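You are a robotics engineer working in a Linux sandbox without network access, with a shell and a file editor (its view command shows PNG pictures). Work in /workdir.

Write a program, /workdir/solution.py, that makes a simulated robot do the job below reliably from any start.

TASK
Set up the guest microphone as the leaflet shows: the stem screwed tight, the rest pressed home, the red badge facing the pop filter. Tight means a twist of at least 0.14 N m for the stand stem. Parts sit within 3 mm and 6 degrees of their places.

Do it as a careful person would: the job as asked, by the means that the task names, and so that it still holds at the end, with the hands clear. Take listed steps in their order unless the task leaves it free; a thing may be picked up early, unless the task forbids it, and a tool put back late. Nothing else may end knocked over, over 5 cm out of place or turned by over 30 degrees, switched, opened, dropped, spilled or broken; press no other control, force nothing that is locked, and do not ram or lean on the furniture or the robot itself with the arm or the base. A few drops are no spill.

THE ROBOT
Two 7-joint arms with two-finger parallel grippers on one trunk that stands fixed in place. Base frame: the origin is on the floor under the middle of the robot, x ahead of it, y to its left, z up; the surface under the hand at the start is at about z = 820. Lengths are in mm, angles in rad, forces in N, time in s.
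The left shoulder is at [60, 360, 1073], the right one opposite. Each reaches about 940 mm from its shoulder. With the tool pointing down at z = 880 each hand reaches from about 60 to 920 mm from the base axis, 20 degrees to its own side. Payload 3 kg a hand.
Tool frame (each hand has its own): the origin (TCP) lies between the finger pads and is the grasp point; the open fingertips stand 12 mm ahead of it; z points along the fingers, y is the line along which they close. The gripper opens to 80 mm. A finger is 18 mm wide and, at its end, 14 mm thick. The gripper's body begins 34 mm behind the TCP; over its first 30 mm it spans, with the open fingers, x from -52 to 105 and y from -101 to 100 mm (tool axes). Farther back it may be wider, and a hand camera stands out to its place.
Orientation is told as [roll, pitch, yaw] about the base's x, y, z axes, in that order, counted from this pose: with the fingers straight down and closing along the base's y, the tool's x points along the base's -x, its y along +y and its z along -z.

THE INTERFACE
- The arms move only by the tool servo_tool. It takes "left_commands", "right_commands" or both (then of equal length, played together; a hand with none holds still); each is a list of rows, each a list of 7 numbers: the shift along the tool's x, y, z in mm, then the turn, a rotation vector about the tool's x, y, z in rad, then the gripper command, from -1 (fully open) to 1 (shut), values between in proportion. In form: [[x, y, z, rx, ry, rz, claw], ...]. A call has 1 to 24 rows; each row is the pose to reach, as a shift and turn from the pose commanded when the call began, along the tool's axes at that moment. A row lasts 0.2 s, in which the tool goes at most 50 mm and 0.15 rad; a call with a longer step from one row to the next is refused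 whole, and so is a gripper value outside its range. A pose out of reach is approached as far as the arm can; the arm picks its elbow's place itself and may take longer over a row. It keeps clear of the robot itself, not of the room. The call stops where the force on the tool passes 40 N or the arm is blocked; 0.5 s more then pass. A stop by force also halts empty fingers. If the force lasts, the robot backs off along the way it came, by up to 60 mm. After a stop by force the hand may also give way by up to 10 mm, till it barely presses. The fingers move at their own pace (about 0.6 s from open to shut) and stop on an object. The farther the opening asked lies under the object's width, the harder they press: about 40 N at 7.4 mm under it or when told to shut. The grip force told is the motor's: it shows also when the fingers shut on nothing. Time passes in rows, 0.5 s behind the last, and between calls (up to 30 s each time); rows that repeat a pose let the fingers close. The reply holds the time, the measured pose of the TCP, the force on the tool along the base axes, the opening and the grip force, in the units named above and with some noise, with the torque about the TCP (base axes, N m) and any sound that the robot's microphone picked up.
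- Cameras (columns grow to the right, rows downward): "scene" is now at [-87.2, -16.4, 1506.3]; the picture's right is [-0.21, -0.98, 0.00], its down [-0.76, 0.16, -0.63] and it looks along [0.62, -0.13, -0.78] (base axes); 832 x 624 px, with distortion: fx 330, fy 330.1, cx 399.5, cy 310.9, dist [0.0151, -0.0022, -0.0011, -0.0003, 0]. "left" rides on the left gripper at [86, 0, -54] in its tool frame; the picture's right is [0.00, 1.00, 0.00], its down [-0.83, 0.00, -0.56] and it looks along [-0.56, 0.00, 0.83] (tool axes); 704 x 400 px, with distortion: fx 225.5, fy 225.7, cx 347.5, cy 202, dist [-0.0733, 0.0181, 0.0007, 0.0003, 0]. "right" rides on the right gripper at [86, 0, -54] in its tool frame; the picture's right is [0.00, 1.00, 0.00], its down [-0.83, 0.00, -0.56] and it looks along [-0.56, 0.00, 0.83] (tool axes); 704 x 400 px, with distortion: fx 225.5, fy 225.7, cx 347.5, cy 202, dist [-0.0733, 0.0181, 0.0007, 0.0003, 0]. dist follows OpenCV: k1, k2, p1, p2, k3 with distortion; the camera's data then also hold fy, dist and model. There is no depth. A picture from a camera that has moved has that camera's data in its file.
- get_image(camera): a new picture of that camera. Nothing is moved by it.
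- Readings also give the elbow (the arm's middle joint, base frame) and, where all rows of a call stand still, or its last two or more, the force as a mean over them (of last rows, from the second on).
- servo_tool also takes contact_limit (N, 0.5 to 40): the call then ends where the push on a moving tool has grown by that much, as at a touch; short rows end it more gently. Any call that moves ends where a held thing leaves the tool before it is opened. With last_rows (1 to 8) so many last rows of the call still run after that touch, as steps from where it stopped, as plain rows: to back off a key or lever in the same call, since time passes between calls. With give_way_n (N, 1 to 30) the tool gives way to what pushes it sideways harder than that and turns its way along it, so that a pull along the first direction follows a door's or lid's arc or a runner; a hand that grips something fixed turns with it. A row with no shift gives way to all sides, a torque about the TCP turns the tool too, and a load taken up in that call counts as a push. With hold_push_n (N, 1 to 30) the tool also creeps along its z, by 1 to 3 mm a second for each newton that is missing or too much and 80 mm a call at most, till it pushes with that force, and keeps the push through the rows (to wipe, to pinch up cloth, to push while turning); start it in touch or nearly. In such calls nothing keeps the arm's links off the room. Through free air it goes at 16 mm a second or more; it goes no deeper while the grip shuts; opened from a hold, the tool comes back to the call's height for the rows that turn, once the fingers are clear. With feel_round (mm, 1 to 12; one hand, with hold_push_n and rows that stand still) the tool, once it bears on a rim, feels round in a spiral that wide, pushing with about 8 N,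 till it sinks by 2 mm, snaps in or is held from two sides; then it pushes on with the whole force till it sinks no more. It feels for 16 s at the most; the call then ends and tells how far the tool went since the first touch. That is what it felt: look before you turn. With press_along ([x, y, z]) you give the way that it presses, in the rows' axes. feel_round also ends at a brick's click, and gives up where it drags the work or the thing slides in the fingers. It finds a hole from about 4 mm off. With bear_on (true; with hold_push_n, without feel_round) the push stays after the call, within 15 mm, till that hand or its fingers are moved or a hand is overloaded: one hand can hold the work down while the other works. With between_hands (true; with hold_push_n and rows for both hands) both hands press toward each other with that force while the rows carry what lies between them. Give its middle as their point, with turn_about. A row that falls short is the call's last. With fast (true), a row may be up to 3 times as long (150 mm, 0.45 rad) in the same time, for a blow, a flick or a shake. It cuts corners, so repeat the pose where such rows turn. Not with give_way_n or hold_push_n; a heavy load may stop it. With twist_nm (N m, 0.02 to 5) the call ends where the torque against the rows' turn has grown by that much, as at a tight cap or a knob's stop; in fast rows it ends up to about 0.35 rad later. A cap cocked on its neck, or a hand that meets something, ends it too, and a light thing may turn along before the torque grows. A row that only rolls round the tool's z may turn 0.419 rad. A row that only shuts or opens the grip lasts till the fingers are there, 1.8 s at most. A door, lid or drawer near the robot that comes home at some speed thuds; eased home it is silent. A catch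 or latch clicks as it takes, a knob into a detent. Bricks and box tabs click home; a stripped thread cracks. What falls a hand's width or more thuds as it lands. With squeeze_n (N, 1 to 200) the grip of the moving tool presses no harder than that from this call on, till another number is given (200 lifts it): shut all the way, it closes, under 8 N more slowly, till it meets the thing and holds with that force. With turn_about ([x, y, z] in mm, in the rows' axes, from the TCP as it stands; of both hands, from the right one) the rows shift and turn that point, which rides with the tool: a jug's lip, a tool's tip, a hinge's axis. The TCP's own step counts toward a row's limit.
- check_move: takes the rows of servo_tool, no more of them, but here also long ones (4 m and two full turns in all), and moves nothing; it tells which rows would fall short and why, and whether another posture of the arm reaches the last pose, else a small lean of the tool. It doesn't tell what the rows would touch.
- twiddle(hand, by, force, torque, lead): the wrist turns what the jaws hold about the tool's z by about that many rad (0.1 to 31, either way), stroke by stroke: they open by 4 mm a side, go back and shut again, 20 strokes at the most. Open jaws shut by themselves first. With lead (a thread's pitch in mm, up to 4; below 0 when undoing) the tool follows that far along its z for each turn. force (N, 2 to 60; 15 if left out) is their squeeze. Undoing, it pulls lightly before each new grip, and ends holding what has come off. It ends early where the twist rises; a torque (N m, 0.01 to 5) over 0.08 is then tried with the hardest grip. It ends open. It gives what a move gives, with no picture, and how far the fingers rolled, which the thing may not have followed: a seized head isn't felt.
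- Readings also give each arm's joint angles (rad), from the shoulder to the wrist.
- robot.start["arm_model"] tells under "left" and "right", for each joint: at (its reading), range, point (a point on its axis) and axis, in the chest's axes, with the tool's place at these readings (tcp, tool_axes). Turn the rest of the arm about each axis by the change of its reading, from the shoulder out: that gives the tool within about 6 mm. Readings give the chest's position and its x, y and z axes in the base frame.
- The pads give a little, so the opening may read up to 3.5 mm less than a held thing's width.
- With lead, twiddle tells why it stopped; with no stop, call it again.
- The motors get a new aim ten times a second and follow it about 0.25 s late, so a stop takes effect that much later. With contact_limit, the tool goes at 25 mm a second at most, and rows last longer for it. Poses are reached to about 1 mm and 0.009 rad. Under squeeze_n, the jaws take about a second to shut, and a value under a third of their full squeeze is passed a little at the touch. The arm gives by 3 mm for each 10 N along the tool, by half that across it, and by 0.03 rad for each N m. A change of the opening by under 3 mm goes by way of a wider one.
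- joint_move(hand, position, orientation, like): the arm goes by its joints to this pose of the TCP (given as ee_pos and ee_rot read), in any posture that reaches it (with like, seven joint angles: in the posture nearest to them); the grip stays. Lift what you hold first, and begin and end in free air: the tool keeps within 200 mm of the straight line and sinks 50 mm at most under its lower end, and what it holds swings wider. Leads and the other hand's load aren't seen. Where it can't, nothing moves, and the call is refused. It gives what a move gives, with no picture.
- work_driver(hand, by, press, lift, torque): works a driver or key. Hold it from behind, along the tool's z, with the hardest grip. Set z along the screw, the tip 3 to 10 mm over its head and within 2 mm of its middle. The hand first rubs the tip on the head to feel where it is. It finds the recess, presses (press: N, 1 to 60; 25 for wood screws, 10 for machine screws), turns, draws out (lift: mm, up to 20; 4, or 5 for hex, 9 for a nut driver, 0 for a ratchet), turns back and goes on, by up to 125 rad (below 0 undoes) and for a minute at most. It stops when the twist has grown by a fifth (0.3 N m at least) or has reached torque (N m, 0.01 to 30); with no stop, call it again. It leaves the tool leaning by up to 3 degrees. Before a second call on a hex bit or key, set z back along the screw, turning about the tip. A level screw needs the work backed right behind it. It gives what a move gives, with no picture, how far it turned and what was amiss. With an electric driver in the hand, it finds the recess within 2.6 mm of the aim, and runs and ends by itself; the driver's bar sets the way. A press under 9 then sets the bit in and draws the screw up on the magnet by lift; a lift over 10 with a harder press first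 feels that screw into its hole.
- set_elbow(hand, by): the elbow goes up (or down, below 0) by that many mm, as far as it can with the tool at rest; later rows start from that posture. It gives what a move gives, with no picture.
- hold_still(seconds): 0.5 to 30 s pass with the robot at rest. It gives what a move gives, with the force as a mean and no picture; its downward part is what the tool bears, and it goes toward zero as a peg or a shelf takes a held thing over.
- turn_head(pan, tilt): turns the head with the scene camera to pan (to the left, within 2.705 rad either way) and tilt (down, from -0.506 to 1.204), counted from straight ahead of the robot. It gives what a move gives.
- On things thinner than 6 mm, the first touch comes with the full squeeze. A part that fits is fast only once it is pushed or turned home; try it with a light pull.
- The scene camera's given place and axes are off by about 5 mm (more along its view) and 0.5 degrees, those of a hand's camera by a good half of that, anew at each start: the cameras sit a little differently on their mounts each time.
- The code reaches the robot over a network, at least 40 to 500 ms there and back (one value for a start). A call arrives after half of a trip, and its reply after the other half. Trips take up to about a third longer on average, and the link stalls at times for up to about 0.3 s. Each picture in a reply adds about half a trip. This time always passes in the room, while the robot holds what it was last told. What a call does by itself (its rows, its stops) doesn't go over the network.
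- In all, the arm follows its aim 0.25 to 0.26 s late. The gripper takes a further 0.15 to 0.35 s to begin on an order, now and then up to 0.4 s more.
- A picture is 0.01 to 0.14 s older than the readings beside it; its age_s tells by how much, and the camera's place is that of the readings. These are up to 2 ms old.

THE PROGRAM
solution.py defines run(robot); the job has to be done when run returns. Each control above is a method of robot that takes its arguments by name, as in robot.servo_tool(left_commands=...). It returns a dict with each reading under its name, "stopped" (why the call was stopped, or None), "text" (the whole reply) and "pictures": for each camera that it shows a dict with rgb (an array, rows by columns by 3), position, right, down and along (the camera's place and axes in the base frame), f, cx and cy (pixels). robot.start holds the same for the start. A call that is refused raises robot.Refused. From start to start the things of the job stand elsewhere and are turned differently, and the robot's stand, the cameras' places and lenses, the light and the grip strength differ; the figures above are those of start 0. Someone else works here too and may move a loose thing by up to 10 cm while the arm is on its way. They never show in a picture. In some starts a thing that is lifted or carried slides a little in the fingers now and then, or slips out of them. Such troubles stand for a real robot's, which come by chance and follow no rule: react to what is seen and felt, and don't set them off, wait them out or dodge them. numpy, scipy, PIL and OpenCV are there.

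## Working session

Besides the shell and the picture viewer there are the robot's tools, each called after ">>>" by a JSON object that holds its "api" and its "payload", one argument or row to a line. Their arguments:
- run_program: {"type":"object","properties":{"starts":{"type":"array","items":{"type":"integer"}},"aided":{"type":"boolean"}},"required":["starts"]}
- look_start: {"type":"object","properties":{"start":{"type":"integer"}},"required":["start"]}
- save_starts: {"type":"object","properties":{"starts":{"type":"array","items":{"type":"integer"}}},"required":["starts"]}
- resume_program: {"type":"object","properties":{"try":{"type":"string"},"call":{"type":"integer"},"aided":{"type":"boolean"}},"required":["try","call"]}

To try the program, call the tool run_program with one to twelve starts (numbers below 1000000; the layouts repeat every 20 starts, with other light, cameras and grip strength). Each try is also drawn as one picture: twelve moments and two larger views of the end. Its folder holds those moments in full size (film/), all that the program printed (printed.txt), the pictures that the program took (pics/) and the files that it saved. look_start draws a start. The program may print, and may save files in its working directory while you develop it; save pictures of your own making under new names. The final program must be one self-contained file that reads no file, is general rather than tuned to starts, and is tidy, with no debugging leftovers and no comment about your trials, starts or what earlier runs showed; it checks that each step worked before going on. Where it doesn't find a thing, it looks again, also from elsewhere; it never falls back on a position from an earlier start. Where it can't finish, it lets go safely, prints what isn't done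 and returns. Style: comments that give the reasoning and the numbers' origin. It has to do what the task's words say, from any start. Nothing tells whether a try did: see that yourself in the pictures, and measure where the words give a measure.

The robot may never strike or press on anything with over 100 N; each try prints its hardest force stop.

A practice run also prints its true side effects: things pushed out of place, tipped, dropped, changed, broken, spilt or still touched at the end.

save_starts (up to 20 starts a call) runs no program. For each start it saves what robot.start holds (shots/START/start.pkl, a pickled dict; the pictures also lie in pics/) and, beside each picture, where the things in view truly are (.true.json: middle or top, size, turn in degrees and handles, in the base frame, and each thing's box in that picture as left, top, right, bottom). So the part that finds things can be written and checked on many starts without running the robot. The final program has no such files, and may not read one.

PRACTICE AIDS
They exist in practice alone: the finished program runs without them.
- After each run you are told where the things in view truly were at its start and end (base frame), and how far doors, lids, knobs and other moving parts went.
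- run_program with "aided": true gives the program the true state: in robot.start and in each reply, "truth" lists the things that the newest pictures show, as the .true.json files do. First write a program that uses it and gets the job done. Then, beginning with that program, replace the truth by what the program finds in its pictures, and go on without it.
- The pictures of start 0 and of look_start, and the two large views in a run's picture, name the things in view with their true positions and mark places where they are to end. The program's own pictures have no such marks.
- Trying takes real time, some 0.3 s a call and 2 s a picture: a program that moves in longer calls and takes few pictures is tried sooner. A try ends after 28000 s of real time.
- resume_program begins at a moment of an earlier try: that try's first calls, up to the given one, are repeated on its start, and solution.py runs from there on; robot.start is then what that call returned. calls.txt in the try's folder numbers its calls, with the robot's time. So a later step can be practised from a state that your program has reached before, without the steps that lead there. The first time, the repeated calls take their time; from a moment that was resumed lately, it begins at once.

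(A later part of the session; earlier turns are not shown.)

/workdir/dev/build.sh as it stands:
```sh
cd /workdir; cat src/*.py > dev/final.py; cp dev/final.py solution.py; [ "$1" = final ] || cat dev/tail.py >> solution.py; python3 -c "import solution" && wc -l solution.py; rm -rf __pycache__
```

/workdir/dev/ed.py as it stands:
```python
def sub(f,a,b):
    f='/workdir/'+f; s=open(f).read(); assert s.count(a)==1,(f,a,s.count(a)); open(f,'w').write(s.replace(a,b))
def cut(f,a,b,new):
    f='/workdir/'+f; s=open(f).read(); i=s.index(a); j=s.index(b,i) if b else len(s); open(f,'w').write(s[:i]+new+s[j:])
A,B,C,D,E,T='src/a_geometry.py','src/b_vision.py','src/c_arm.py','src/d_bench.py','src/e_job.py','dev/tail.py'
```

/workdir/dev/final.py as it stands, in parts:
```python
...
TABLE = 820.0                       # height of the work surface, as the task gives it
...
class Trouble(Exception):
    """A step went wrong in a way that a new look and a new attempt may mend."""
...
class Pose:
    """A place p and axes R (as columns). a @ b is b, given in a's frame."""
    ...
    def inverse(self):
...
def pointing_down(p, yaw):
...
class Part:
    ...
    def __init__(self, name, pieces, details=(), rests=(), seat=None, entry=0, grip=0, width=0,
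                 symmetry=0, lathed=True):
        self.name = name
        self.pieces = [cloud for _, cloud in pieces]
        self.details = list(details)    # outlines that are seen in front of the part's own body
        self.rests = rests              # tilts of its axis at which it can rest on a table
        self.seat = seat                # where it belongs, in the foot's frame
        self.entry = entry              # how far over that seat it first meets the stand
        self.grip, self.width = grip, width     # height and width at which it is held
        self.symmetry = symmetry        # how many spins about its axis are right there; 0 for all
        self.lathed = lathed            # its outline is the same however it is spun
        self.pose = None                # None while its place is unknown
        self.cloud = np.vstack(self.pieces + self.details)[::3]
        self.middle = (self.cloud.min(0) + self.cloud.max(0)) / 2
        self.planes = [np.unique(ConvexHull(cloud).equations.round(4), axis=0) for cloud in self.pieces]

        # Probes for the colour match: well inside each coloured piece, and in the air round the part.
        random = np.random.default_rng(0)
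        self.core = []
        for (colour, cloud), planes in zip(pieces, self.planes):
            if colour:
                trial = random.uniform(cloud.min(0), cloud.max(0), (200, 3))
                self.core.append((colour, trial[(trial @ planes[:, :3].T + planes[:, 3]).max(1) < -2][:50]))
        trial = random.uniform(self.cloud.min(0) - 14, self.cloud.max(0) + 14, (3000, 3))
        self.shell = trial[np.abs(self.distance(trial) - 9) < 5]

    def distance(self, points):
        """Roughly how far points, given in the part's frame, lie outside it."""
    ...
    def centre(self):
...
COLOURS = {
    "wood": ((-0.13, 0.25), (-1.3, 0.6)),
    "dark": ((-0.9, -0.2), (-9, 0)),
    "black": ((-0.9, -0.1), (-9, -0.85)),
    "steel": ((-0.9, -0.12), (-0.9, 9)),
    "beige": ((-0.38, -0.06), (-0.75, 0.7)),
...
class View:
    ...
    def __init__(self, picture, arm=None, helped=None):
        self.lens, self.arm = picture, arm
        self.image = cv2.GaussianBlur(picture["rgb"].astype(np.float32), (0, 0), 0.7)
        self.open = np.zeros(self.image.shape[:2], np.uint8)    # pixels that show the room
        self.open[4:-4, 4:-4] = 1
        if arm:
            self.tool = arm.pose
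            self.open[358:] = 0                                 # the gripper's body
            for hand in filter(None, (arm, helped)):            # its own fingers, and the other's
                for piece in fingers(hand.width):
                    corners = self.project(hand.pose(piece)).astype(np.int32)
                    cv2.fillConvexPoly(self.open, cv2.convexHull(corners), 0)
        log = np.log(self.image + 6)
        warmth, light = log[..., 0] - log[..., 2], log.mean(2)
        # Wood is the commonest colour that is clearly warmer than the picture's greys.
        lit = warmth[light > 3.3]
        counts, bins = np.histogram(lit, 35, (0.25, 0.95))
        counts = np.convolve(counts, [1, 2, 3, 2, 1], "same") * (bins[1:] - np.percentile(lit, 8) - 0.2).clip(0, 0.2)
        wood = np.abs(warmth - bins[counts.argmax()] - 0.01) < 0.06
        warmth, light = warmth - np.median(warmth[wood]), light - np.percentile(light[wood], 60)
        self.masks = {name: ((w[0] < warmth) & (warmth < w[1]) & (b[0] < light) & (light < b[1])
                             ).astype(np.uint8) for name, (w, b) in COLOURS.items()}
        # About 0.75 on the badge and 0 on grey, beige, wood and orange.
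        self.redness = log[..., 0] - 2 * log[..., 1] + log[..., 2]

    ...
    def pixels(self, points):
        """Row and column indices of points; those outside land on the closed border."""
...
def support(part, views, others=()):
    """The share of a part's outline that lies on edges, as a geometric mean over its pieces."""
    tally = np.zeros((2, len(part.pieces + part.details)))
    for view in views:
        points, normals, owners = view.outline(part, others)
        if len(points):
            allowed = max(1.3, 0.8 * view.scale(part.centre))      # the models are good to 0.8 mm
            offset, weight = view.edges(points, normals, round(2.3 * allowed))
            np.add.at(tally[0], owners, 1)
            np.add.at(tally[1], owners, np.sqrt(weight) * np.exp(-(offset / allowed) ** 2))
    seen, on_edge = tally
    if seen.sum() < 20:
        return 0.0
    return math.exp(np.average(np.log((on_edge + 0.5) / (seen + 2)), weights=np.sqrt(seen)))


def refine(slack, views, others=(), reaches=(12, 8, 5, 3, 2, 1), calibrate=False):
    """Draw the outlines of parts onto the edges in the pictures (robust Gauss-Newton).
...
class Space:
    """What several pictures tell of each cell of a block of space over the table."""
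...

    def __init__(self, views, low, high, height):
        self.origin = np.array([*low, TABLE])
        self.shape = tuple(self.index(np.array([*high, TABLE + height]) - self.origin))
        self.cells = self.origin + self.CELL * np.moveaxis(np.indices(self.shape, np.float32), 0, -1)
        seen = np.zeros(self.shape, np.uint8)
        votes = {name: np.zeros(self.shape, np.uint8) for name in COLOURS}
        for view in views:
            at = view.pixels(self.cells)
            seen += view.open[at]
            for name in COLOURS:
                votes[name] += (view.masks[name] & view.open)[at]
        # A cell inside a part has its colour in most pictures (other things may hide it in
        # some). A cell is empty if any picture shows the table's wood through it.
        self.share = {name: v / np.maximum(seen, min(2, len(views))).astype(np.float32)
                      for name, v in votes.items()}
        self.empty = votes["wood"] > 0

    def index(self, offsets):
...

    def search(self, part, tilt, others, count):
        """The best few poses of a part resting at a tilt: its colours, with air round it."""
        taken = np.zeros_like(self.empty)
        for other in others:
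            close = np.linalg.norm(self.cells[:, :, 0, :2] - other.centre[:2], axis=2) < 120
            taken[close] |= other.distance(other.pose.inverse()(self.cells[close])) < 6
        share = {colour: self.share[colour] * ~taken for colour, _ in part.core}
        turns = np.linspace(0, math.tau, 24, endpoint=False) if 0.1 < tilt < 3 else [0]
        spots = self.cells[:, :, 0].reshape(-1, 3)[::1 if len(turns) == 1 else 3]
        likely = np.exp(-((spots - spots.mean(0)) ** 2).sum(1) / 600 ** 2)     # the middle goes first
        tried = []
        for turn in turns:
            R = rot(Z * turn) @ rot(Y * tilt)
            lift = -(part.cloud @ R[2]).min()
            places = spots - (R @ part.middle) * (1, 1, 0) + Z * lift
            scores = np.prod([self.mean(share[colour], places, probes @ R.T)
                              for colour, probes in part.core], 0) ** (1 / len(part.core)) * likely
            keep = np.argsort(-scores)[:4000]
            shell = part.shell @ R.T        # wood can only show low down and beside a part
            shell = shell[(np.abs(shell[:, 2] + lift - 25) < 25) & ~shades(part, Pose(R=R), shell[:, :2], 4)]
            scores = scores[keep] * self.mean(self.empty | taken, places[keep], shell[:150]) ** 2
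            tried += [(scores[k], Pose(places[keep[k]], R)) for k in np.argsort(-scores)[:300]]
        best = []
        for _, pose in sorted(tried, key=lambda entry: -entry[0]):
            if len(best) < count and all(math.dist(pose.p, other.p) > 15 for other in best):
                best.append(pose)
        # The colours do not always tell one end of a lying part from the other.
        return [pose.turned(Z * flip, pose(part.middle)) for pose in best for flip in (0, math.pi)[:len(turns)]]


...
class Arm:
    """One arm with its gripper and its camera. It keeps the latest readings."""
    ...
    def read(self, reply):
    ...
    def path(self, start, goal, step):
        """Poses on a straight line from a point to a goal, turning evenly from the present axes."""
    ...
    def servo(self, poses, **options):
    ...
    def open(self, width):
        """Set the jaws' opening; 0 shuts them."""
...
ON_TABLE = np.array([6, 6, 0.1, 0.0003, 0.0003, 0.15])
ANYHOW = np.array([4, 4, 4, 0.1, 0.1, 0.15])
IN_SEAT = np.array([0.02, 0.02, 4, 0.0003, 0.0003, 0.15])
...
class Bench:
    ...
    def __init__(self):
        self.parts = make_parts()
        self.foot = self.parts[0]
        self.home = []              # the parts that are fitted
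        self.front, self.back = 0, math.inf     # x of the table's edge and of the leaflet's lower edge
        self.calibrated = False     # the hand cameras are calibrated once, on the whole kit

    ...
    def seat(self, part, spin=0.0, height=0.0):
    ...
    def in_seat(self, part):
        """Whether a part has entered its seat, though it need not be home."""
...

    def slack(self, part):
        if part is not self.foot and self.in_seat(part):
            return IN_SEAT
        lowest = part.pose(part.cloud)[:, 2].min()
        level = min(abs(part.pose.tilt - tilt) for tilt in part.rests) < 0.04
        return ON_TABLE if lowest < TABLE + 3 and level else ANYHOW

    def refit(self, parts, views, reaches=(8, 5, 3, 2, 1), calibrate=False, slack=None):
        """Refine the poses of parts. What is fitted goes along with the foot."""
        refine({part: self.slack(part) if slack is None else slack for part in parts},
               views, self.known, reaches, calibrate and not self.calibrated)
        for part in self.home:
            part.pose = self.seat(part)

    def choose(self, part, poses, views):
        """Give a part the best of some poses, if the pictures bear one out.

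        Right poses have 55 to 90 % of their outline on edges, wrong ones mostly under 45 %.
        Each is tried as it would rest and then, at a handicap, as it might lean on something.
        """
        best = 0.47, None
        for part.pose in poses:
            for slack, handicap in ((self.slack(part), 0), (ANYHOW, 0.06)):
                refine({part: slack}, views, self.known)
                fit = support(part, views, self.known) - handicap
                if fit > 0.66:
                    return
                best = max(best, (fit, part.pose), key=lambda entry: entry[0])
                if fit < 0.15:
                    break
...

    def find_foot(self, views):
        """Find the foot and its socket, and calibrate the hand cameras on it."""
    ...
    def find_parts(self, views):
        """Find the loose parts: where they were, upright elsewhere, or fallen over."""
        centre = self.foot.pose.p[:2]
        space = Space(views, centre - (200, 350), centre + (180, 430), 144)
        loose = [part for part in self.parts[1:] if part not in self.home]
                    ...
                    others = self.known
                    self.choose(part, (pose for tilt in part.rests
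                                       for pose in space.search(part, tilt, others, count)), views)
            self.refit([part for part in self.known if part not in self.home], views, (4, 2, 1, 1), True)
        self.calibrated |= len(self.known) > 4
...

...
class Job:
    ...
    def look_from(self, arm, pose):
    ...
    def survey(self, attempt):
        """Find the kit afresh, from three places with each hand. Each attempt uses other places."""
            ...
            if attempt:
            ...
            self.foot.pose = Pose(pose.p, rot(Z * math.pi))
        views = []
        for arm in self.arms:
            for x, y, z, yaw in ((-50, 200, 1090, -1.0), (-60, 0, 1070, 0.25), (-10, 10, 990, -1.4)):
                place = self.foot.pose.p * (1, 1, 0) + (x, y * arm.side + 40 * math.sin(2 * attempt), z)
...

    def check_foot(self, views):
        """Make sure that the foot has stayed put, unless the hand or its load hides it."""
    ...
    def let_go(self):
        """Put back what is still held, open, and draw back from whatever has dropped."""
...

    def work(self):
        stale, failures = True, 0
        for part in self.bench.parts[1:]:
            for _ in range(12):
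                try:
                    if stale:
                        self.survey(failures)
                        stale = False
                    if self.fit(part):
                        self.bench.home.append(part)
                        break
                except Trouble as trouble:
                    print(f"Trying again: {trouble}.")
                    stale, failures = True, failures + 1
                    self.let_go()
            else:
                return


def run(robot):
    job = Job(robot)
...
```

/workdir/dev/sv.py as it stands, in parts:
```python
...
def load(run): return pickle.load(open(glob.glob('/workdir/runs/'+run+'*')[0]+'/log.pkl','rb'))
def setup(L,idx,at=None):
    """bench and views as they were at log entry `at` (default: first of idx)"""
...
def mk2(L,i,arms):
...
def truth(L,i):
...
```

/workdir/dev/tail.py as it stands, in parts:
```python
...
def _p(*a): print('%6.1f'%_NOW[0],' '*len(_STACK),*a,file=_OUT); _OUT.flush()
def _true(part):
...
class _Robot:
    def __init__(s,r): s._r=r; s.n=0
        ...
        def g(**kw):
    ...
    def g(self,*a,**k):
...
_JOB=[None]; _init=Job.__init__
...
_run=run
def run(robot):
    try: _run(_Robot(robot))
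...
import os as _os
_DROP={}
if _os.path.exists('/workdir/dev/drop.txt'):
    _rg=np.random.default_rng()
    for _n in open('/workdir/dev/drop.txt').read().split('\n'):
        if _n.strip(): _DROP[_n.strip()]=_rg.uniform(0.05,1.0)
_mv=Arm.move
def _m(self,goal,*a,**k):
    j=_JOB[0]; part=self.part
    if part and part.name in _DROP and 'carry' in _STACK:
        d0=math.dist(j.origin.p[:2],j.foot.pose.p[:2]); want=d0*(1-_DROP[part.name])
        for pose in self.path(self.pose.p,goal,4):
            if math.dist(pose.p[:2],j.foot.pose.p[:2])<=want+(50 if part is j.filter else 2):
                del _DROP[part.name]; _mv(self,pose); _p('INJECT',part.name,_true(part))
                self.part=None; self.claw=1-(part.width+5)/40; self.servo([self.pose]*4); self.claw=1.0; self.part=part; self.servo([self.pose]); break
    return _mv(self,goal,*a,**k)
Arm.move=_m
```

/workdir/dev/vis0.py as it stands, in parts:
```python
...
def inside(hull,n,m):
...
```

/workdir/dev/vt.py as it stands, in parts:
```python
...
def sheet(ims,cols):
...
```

View /workdir/view/b.png

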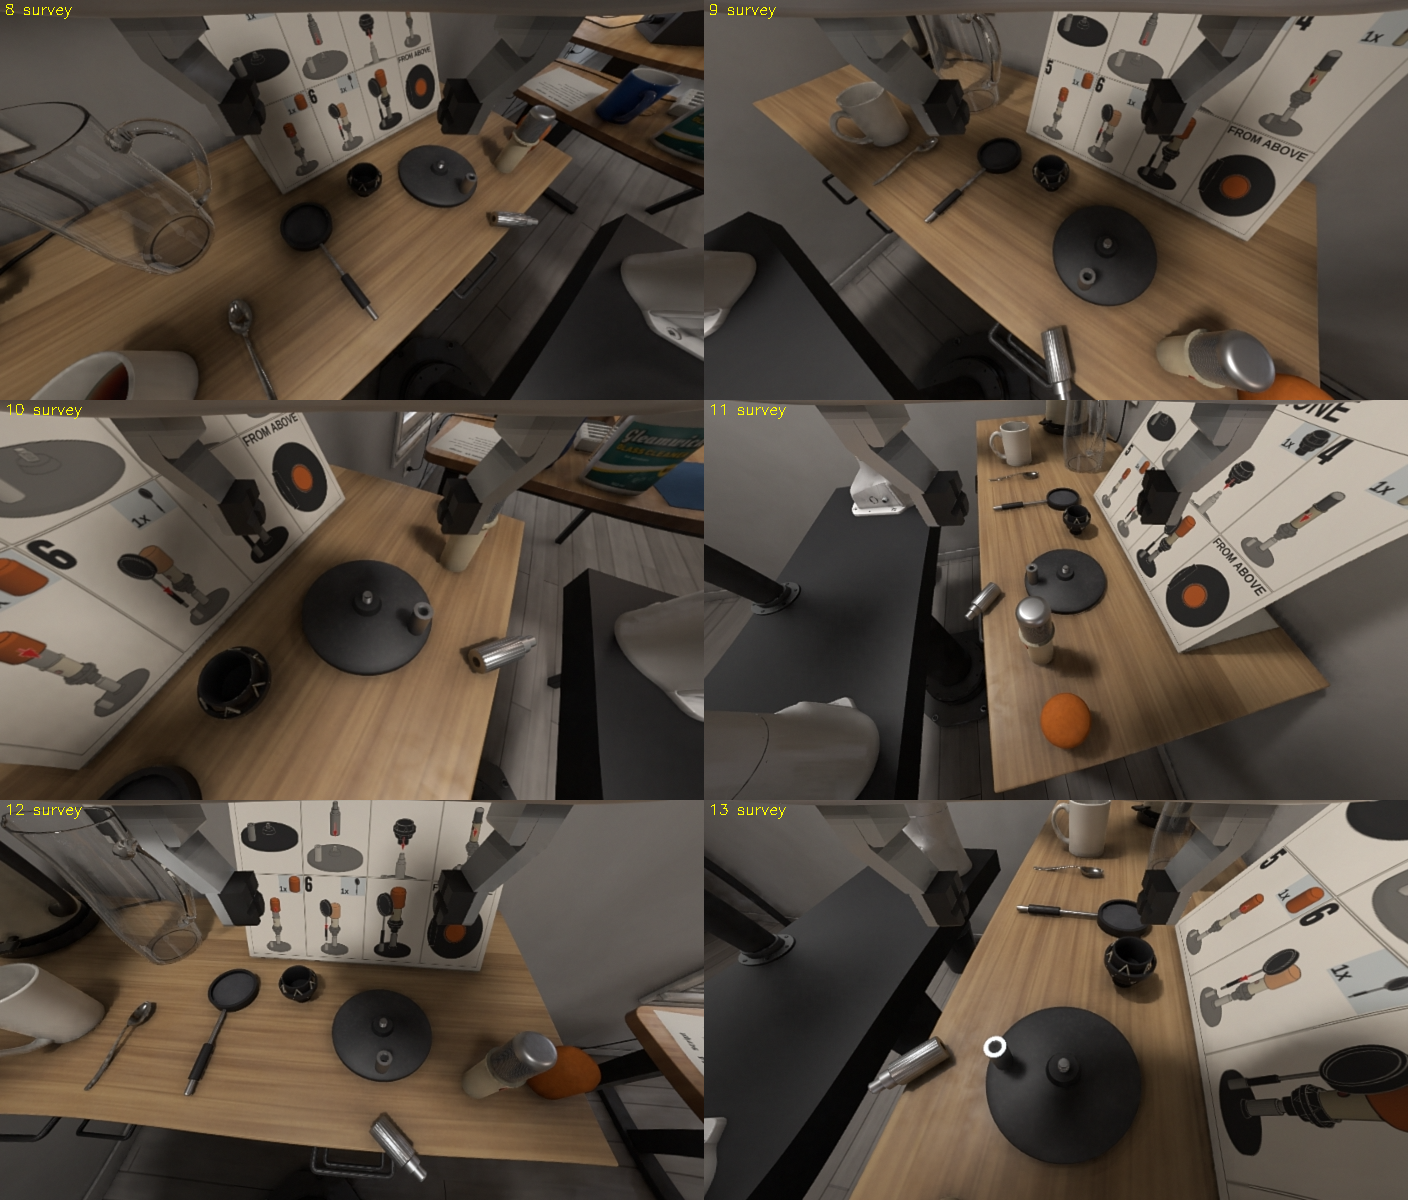

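View /workdir/view/a.png

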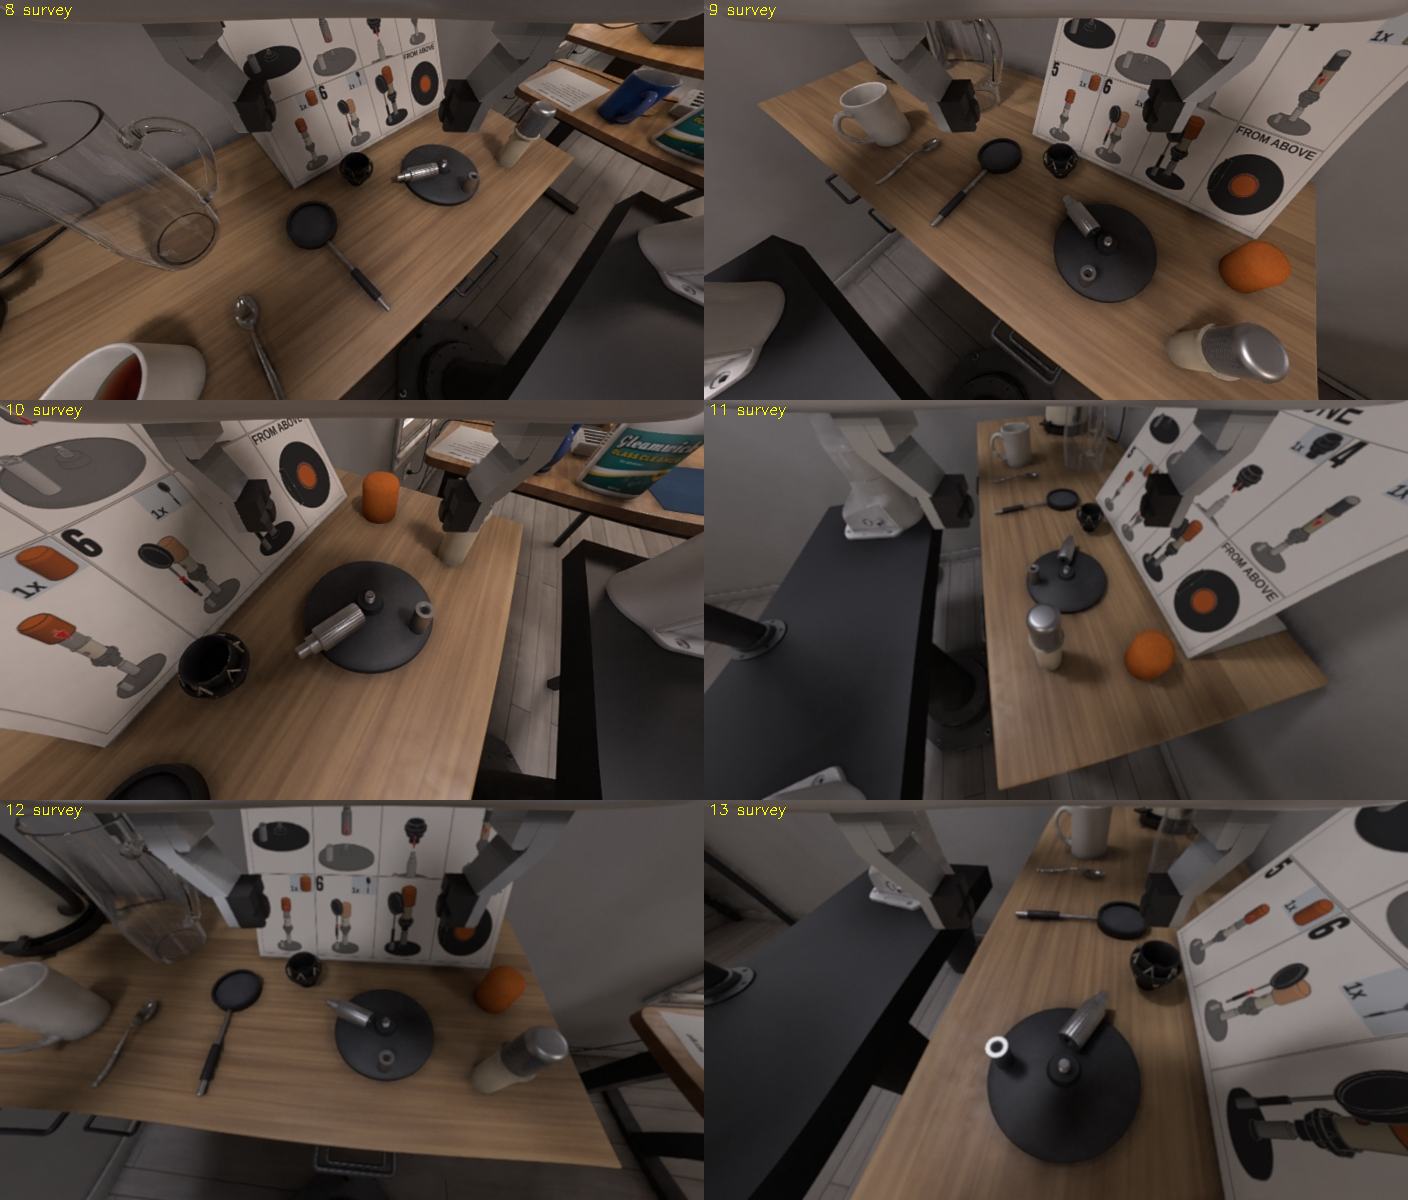

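```bash
cd /workdir && cp -r src dev/src_026 && python3 - <<'EOF'
exec(open('dev/ed.py').read())
sub(A,'''        random = np.random.default_rng(0)
        self.core = []
        for (colour, cloud), planes in zip(pieces, self.planes):
            if colour:
                trial = random.uniform(cloud.min(0), cloud.max(0), (200, 3))
                self.core.append((colour, trial[(trial @ planes[:, :3].T + planes[:, 3]).max(1) < -2][:50]))
''','''        random, inside = np.random.default_rng(0), []
        for cloud, planes in zip(self.pieces, self.planes):
            trial = random.uniform(cloud.min(0), cloud.max(0), (300, 3))
            inside.append(trial[(trial @ planes[:, :3].T + planes[:, 3]).max(1) < -1.5][:50])
        self.core = [(colour, probes) for (colour, _), probes in zip(pieces, inside) if colour]
        self.body = np.vstack([probes[:15 + 25 * bool(colour)] for (colour, _), probes in zip(pieces, inside)])
''')
sub(B,'''        self.masks = {name''','''        self.tone = np.dstack([warmth, light])
        self.masks = {name''')
sub(B,'''    def __init__(self, views, low, high, height):''','''    def __init__(self, views, low, high, height, earlier=()):''')
sub(B,'''        for view in views:
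            at = view.pixels(self.cells)
            seen += view.open[at]
            for name in COLOURS:
                votes[name] += (view.masks[name] & view.open)[at]
''','''        votes["new"] = np.zeros(self.shape, np.uint8)
        for view, before in itertools.zip_longest(views, earlier):
            at = view.pixels(self.cells)
            seen += view.open[at]
            for name in COLOURS:
                votes[name] += (view.masks[name] & view.open)[at]
            if before:      # a picture from about the same place; grain makes changes of up to 0.1
                change = np.abs(view.tone[at] - before.tone[before.pixels(self.cells)]).max(-1)
                votes["new"] += (view.open & ~view.masks["wood"])[at] & (change > 0.2)
''')
sub(B,'''    def search(self, part, tilt, others, count):
        """The best few poses of a part resting at a tilt: its colours, with air round it."""
        taken = np.zeros_like(self.empty)
        for other in others:
            close = np.linalg.norm(self.cells[:, :, 0, :2] - other.centre[:2], axis=2) < 120
            taken[close] |= other.distance(other.pose.inverse()(self.cells[close])) < 6
''','''    def taken(self, others, margin):
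        """The cells in or near known parts."""
        taken = np.zeros_like(self.empty)
        for other in others:
            close = np.linalg.norm(self.cells[:, :, 0, :2] - other.centre[:2], axis=2) < 120
            taken[close] |= other.distance(other.pose.inverse()(self.cells[close])) < margin
        return taken

    def search_fallen(self, part, others, count):
        """The best few poses, at any slant, in which a part fills what is new in the pictures."""
        new, random = self.share["new"] * ~self.taken(others, 1), np.random.default_rng(0)
        new[:, :, 0] = 0
        shell = part.shell[:100]

        def score(places, turns):
            def mean(probes):
                cells = self.index((turns.as_matrix() @ probes.T).transpose(1, 0, 2) + (places - self.origin).T[..., None])
                return new.ravel()[np.ravel_multi_index(tuple(cells), self.shape, mode="clip")].mean(1)
            return mean(part.body - part.middle) - 0.5 * mean(shell - part.middle)

        # Random poses through the likeliest cells; the best climb uphill in ever smaller steps.
        weights = new.ravel().astype(float) ** 8 + 1e-12
        turns = Rotation.random(30000, random_state=0)
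        places = (random.choice(self.cells.reshape(-1, 3), 30000, p=weights / weights.sum())
                  - turns.apply(random.choice(part.body, 30000) - part.middle))
        scores = score(places, turns)
        best = np.argsort(-scores)[:400]
        places, turns, scores = places[best], turns[best], scores[best]
        for step in np.geomspace(10, 1.5, 150):
            trial = (places + random.normal(0, step / 2, (400, 3)),
                     turns * Rotation.from_rotvec(random.normal(0, step / 2, (400, 3)) / part.radii))
            found = score(*trial)
            better = found > scores
            if better.any():
                places[better], turns[better], scores[better] = trial[0][better], trial[1][better], found[better]
        best = []
        for k in np.argsort(-scores):
            pose = Pose(places[k], turns[k].as_matrix()) @ Pose(-part.middle)
            if len(best) < count and all(math.dist(pose.p, other.p) > 12 for other in best):
                best.append(pose); pose.score=scores[k]
        return best

    def search(self, part, tilt, others, count):
        """The best few poses of a part resting at a tilt: its colours, with air round it."""
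        taken = self.taken(others, 6)
''')
sub(A,'''        self.planes = [''','''        self.radii = np.ptp(self.cloud, axis=0)[[2, 2, 1]] / 2      # its levers about its own axes
        self.planes = [''')
EOF
cat > dev/u6.py <<'EOF'
exec(open('/workdir/dev/sv.py').read())
# usage: run idx part
def case(run,i0,name,ref=0,pic=False):
    L=load(run); g=list(range(i0,i0+6)); b,V,A=setup(L,g); T=truth(L,g[-1])
    for n,a in A.items(): a.camera=Pose(*[e for e in L[6:] if e['cam']==n][0]['camera'])
    b.calibrated=True; old=[mk2(L,i,A) for i in range(ref,ref+6)]
    p=[q for q in b.parts if q.name==name][0]; p.pose=None; c=b.foot.pose.p[:2]; t0=time.time()
    S=Space(V,c-(200,350),c+(180,430),144,old); t1=time.time()
    ps=S.search_fallen(p,b.known,8); print(run,name,T[name]['centre'],T[name]['tilt'],'%.1f %.1f s'%(t1-t0,time.time()-t1))
    for q in ps[:5]:
        p.pose=q; e0=p.centre-T[name]['centre']; t=math.degrees(q.tilt); refine({p:ANYHOW},V,b.known)
        print('   %.2f'%q.score,e0,'%.0f'%t,'->',p.centre-T[name]['centre'],'%.0f'%math.degrees(p.pose.tilt),'sup %.2f'%support(p,V,b.known))
    if pic:
        im=(S.share['new'][:,:,1:].max(2)[::-1,::-1]**2*255).astype(np.uint8); return cv2.resize(np.dstack([im]*3),None,fx=3,fy=3,interpolation=0)
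if __name__=='__main__':
    ims=[case(*c,pic=True) for c in [('026_start100',8,'stem'),('026_start103',8,'stem'),('024_start117',8,'stem'),('023_start117',51,'pop filter'),('023_start119',56,'pop filter')]]
    sheet(ims,2)
EOF
python3 dev/u6.py
```

```text
026_start100 stem [324.0, -186.0, 832.0] 91 0.9 1.0 s
   0.86 [-0.3 -0.9 -0.9] 77 -> [ 3.  -0.9 -1.9] 77 sup 0.39
   0.83 [ 0.1 -3.1 -0.9] 82 -> [ 3.1 -4.8  2.4] 79 sup 0.45
   0.82 [-1.3 -2.2  4.2] 89 -> [ 1.9 -0.1  1.1] 82 sup 0.41
   0.81 [18.9 22.3 15.3] 130 -> [19.6 18.6 16.6] 130 sup 0.32
   0.81 [-47.9 211.1   0.2] 71 -> [-51.9 208.2  -1.5] 71 sup 0.11
026_start103 stem [486.0, -11.0, 848.0] 95 0.8 1.0 s
   0.86 [ 6.2  7.6 -7.8] 70 -> [ 3.3  6.  -2.8] 61 sup 0.47
   0.84 [ 0.2 -0.4 -1.5] 91 -> [ 0.7  0.1 -1.6] 92 sup 0.70
   0.84 [ 10.8  22.5 -10.2] 69 -> [  9.1  20.5 -13.5] 64 sup 0.35
   0.83 [ 11.5  11.5 -10. ] 50 -> [ 5.8  8.2 -7. ] 34 sup 0.40
   0.83 [ 5.9 25.4  5.6] 120 -> [ 9.2 22.   5.8] 116 sup 0.27
024_start117 stem [694.0, -123.0, 837.0] 82 0.8 1.0 s
   0.91 [ 5.  -8.5 -2.1] 87 -> [ 6.1 -8.3 -4.3] 74 sup 0.46
   0.89 [ 2.2 -0.9 -3.9] 76 -> [-0.6 -0.4 -0.1] 79 sup 0.65
   0.89 [ 0.5 -3.4 -1.8] 90 -> [ 2.3 -1.2 -4.6] 83 sup 0.49
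   0.88 [ 3.4 -2.   1.2] 107 -> [10.5 -6.  -9.2] 94 sup 0.48
   0.87 [ 10.6 -15.   -1.2] 62 -> [  9.2 -16.6  -0.9] 59 sup 0.39
023_start117 pop filter [563.0, -166.0, 837.0] 95 0.8 1.0 s
   0.82 [ -76.6 -341.    -9.7] 90 -> [ -75.3 -340.8   -8.2] 87 sup 0.26
   0.76 [ -60.8 -277.6  -10.6] 89 -> [ -60.4 -276.9  -12.4] 89 sup 0.24
   0.75 [ -63.3 -299.    -9.1] 90 -> [ -64.4 -302.   -11.4] 89 sup 0.22
   0.75 [ -56.7 -267.4    0.5] 85 -> [ -58.2 -274.9   -0.4] 93 sup 0.24
   0.74 [  -7.1 -132.7   -6.1] 89 -> [  -6.3 -129.3  -14.9] 87 sup 0.46
023_start119 pop filter [529.0, -116.0, 954.0] 2 0.8 1.0 s
   0.73 [-146.3 -392.4 -119.3] 90 -> [-148.4 -393.6 -118.6] 90 sup 0.20
   0.72 [-154.2   74.1   91.1] 168 -> [-156.4   72.5   95.4] 164 sup 0.11
   0.71 [-218.  -113.4 -126.6] 90 -> [-211.7 -112.  -123.2] 86 sup 0.08
   0.71 [-202.4 -221.8 -124.9] 89 -> [-206.5 -224.8 -126.8] 90 sup 0.10
   0.71 [-236.5 -304.8 -125.8] 90 -> [-240.  -304.2 -125.9] 94 sup 0.05
```

View /workdir/view/a.png

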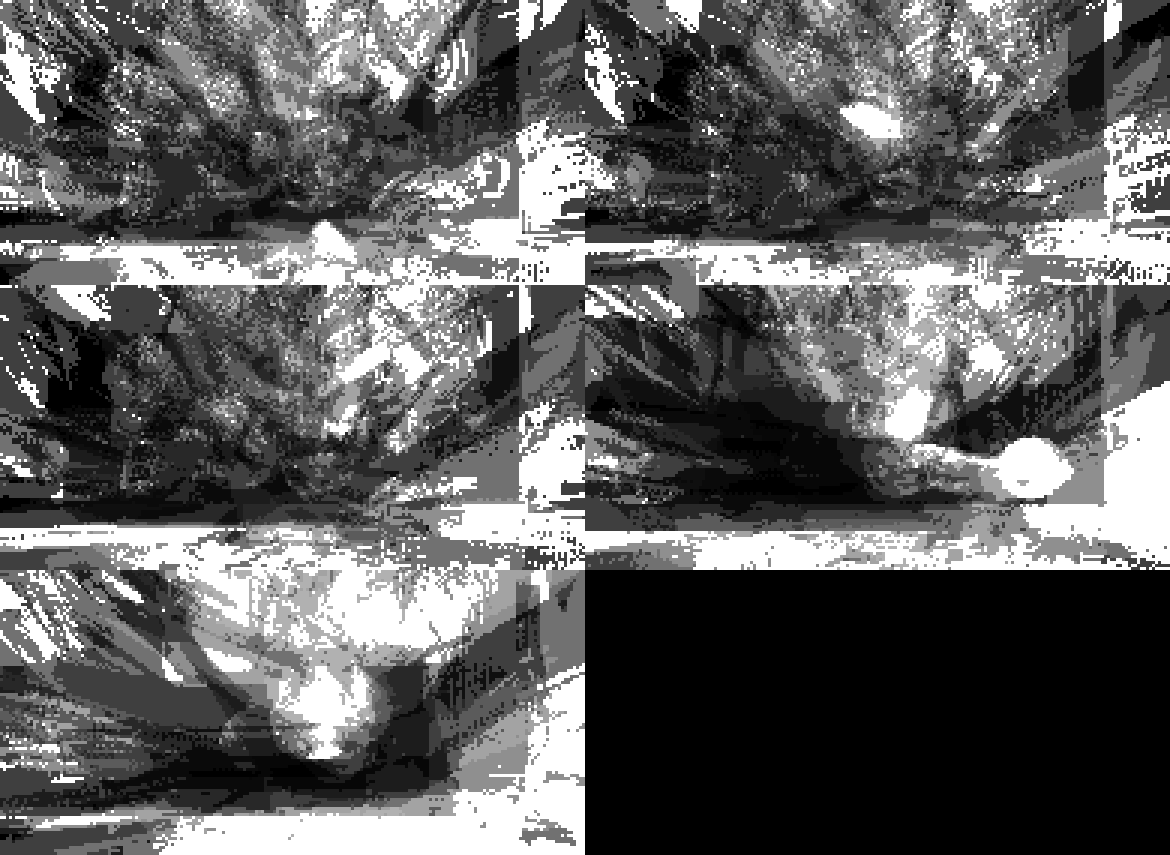

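```bash
cd /workdir && python3 - <<'EOF'
exec(open('dev/ed.py').read())
sub(B,'best.append(pose); pose.score=scores[k]','best.append(pose)')
sub(D,'''        self.calibrated = False ''','''        self.first = []             # the pictures in which the whole kit was first found
        self.calibrated = False ''')
cut(D,'    def slack(self','    def refit','''    def slack(self, part):
        """How a part's pose may be off, by whether the table, its seat or something else bears it."""
        if part is self.foot:
            return ON_TABLE
        if self.in_seat(part):
            return IN_SEAT
        points = part.pose(part.cloud)
        rests = points[:, 2].min() < TABLE + 3 and min(abs(part.pose.tilt - tilt) for tilt in part.rests) < 0.04
        return ON_TABLE if rests and self.foot.distance(self.foot.pose.inverse()(points)).min() > 0 else ANYHOW

''')
sub(D,'''            for slack, handicap in ((self.slack(part), 0), (ANYHOW, 0.06)):
                refine({part: slack}, views, self.known)
                fit = support(part, views, self.known) - handicap
''','''            for slack in (self.slack(part), ANYHOW):
                refine({part: slack}, views, self.known)
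                fit = support(part, views, self.known) - 0.06 * (slack is ANYHOW)
''')
sub(D,"centre + (180, 430), 144)","centre + (180, 430), 260, self.first)")
sub(D,'''                    self.choose(part, (pose for tilt in part.rests
                                       for pose in space.search(part, tilt, others, count)), views)
''','''                    searches = (space.search(part, tilt, others, count) if tilt is not None
                                else space.search_fallen(part, others, count)
                                for tilt in [0] * (0 in part.rests) + [None] * bool(self.first) + [t for t in part.rests if t])
                    self.choose(part, itertools.chain.from_iterable(searches), views)
''')
cut(E,'''        views = []
        for arm in self.arms:
            for x, y''','    def check_foot','''        places = [(arm, pointing_down(self.foot.pose.p * (1, 1, 0) + (x, y * arm.side + 40 * math.sin(2 * attempt), z),
                                      yaw * arm.side + 0.4 * math.sin(attempt)))
                  for arm in self.arms
                  for x, y, z, yaw in ((-50, 200, 1090, -1.0), (-60, 0, 1070, 0.25), (-10, 10, 990, -1.4))]
        if self.bench.first and attempt % 2 == 0:
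            places = [(view.arm, view.tool) for view in self.bench.first]
        views = [self.look_from(*place) for place in places]
        self.bench.find_foot(views)
        self.bench.find_parts(views)
        for part in self.bench.parts:
            if not part.pose:
                raise Trouble(f"the {part.name} was not found")
        self.bench.first = self.bench.first or views

''')
cut(E,'    def work(self)','def run(','''    def work(self):
        looks = 0       # surveys since the kit was last seen whole; None while it is known
        for part in self.bench.parts[1:]:
            for _ in range(12):
                try:
                    if looks is not None:
                        self.survey(looks)
                        looks = None
                    if self.fit(part):
                        self.bench.home.append(part)
                        break
                except Trouble as trouble:
                    print(f"Trying again: {trouble}.")
                    looks = 0 if looks is None else looks + 1
                    self.let_go()
            else:
                return


''')
cut(T,"_DROP={}",None,'''_DROP={}
if _os.path.exists('/workdir/dev/drop.txt'):
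    _rg=np.random.default_rng()
    for _n in open('/workdir/dev/drop.txt').read().split('\\n'):
        if _n.strip(): _n,_a,_b=_n.split(','); _DROP.setdefault(_n,[]).append(_rg.uniform(float(_a),float(_b)))
_mv=Arm.move
def _m(self,goal,*a,**k):
    j=_JOB[0]; part=self.part
    if part and _DROP.get(part.name) and 'carry' in _STACK:
        aim=j.bench.seat(part).p[:2]; want=min(_DROP[part.name][0],0.8*math.dist((j.origin@self.grasp)(Z*part.grip)[:2],aim))
        for pose in self.path(self.pose.p,goal,4):
            if math.dist((pose@self.grasp)(Z*part.grip)[:2],aim)<=want+2:
                _DROP[part.name].pop(0); _mv(self,pose); _p('INJECT',part.name,'%.0f'%want,_true(part))
                self.part=None; self.claw=1-(part.width+5)/40; self.servo([self.pose]*4); self.claw=1.0; self.part=part; self.servo([self.pose]); break
    return _mv(self,goal,*a,**k)
Arm.move=_m
_sv=Job.survey
def _s(self,attempt):
    if attempt>=2 and _os.path.exists('/workdir/dev/drop.txt'): raise SystemError('dev stop')
    return _sv(self,attempt)
Job.survey=_s
''')
EOF
sed -i "s/print('   %.2f'%q.score,e0/print('  ',e0/; s/(180,430),144,old/(180,430),260,old/" dev/u6.py
sed -i 's/b.calibrated=True$/b.calibrated=True; b.first=[mk2(L,i,A) for i in range(6)]/' dev/u2.py
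python3 dev/u2.py 026 023_start117 024_start117 023_start119; printf 'stem,0,70\nshock mount,0,70\nmicrophone,0,80\nfoam hood,0,70\npop filter,0,90\n' > dev/drop.txt; sh dev/build.sh
```

```text
023 117 0 14s foot 0.7/0.81 stem 1.3/0.70 shock 0.7/0.82 micro 0.5/0.63 foam  0.7/0.87 pop f 1.3/0.65
023 117 51 30s foot 0.6/0.75 pop f 9.3/0.66
023 119 0 14s foot 0.3/0.76 stem 0.7/0.68 shock 0.9/0.78 micro 0.9/0.74 foam  0.8/0.87 pop f 0.5/0.65
023 119 22 20s foot 0.8/0.68 micro 1.2/0.64 foam  0.7/0.69 pop f 0.7/0.63
023 119 56 23s foot 0.8/0.75 pop f NONE(t2,z954)
024 117 0 17s foot 0.7/0.79 stem 0.6/0.69 shock 0.3/0.80 micro 0.7/0.62 foam  0.5/0.82 pop f 1.4/0.61
024 117 8 14s foot 0.7/0.77 stem 0.9/0.65(t78≠82) shock 0.5/0.80 micro 1.0/0.64 foam  1.1/0.73 pop f 0.9/0.67
026 100 0 10s foot 0.4/0.83 stem 0.7/0.70 shock 1.0/0.83 micro 1.3/0.76 foam  0.4/0.80 pop f 0.2/0.66
026 100 8 29s foot 0.6/0.77 stem NONE(t91,z832) shock 0.8/0.78 micro 0.4/0.75 foam  0.8/0.71 pop f 0.5/0.59
026 101 0 13s foot 0.7/0.80 stem 1.6/0.65 shock 0.6/0.79 micro 1.5/0.77 foam  2.1/0.90 pop f 0.7/0.66
026 101 26 7s foot 1.0/0.73 shock 0.4/0.79 micro 1.7/0.69 foam  1.8/0.81 pop f 1.2/0.65
026 101 41 7s foot 0.9/0.75 micro 1.1/0.74 foam  1.6/0.87 pop f 0.7/0.66
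026 103 0 9s foot 0.3/0.79 stem 0.7/0.72 shock 0.5/0.88 micro 0.9/0.74 foam  0.7/0.87 pop f 0.8/0.67
026 103 8 13s foot 0.5/0.77 stem 1.5/0.70 shock 0.7/0.78 micro 0.6/0.70 foam  1.5/0.86 pop f 1.3/0.67
026 104 0 7s foot 0.3/0.84 stem 0.8/0.77 shock 0.4/0.82 micro 0.7/0.77 foam  0.2/0.88 pop f 0.5/0.67
026 104 26 20s foot 0.4/0.81 shock 7.7/0.55(t64≠88) micro 1.2/0.76 foam  0.3/0.86 pop f 0.9/0.67
026 104 34 5s foot 0.5/0.82 shock 0.3/0.79 micro 1.3/0.76 foam  0.2/0.85 pop f 0.6/0.69
1322 solution.py
```

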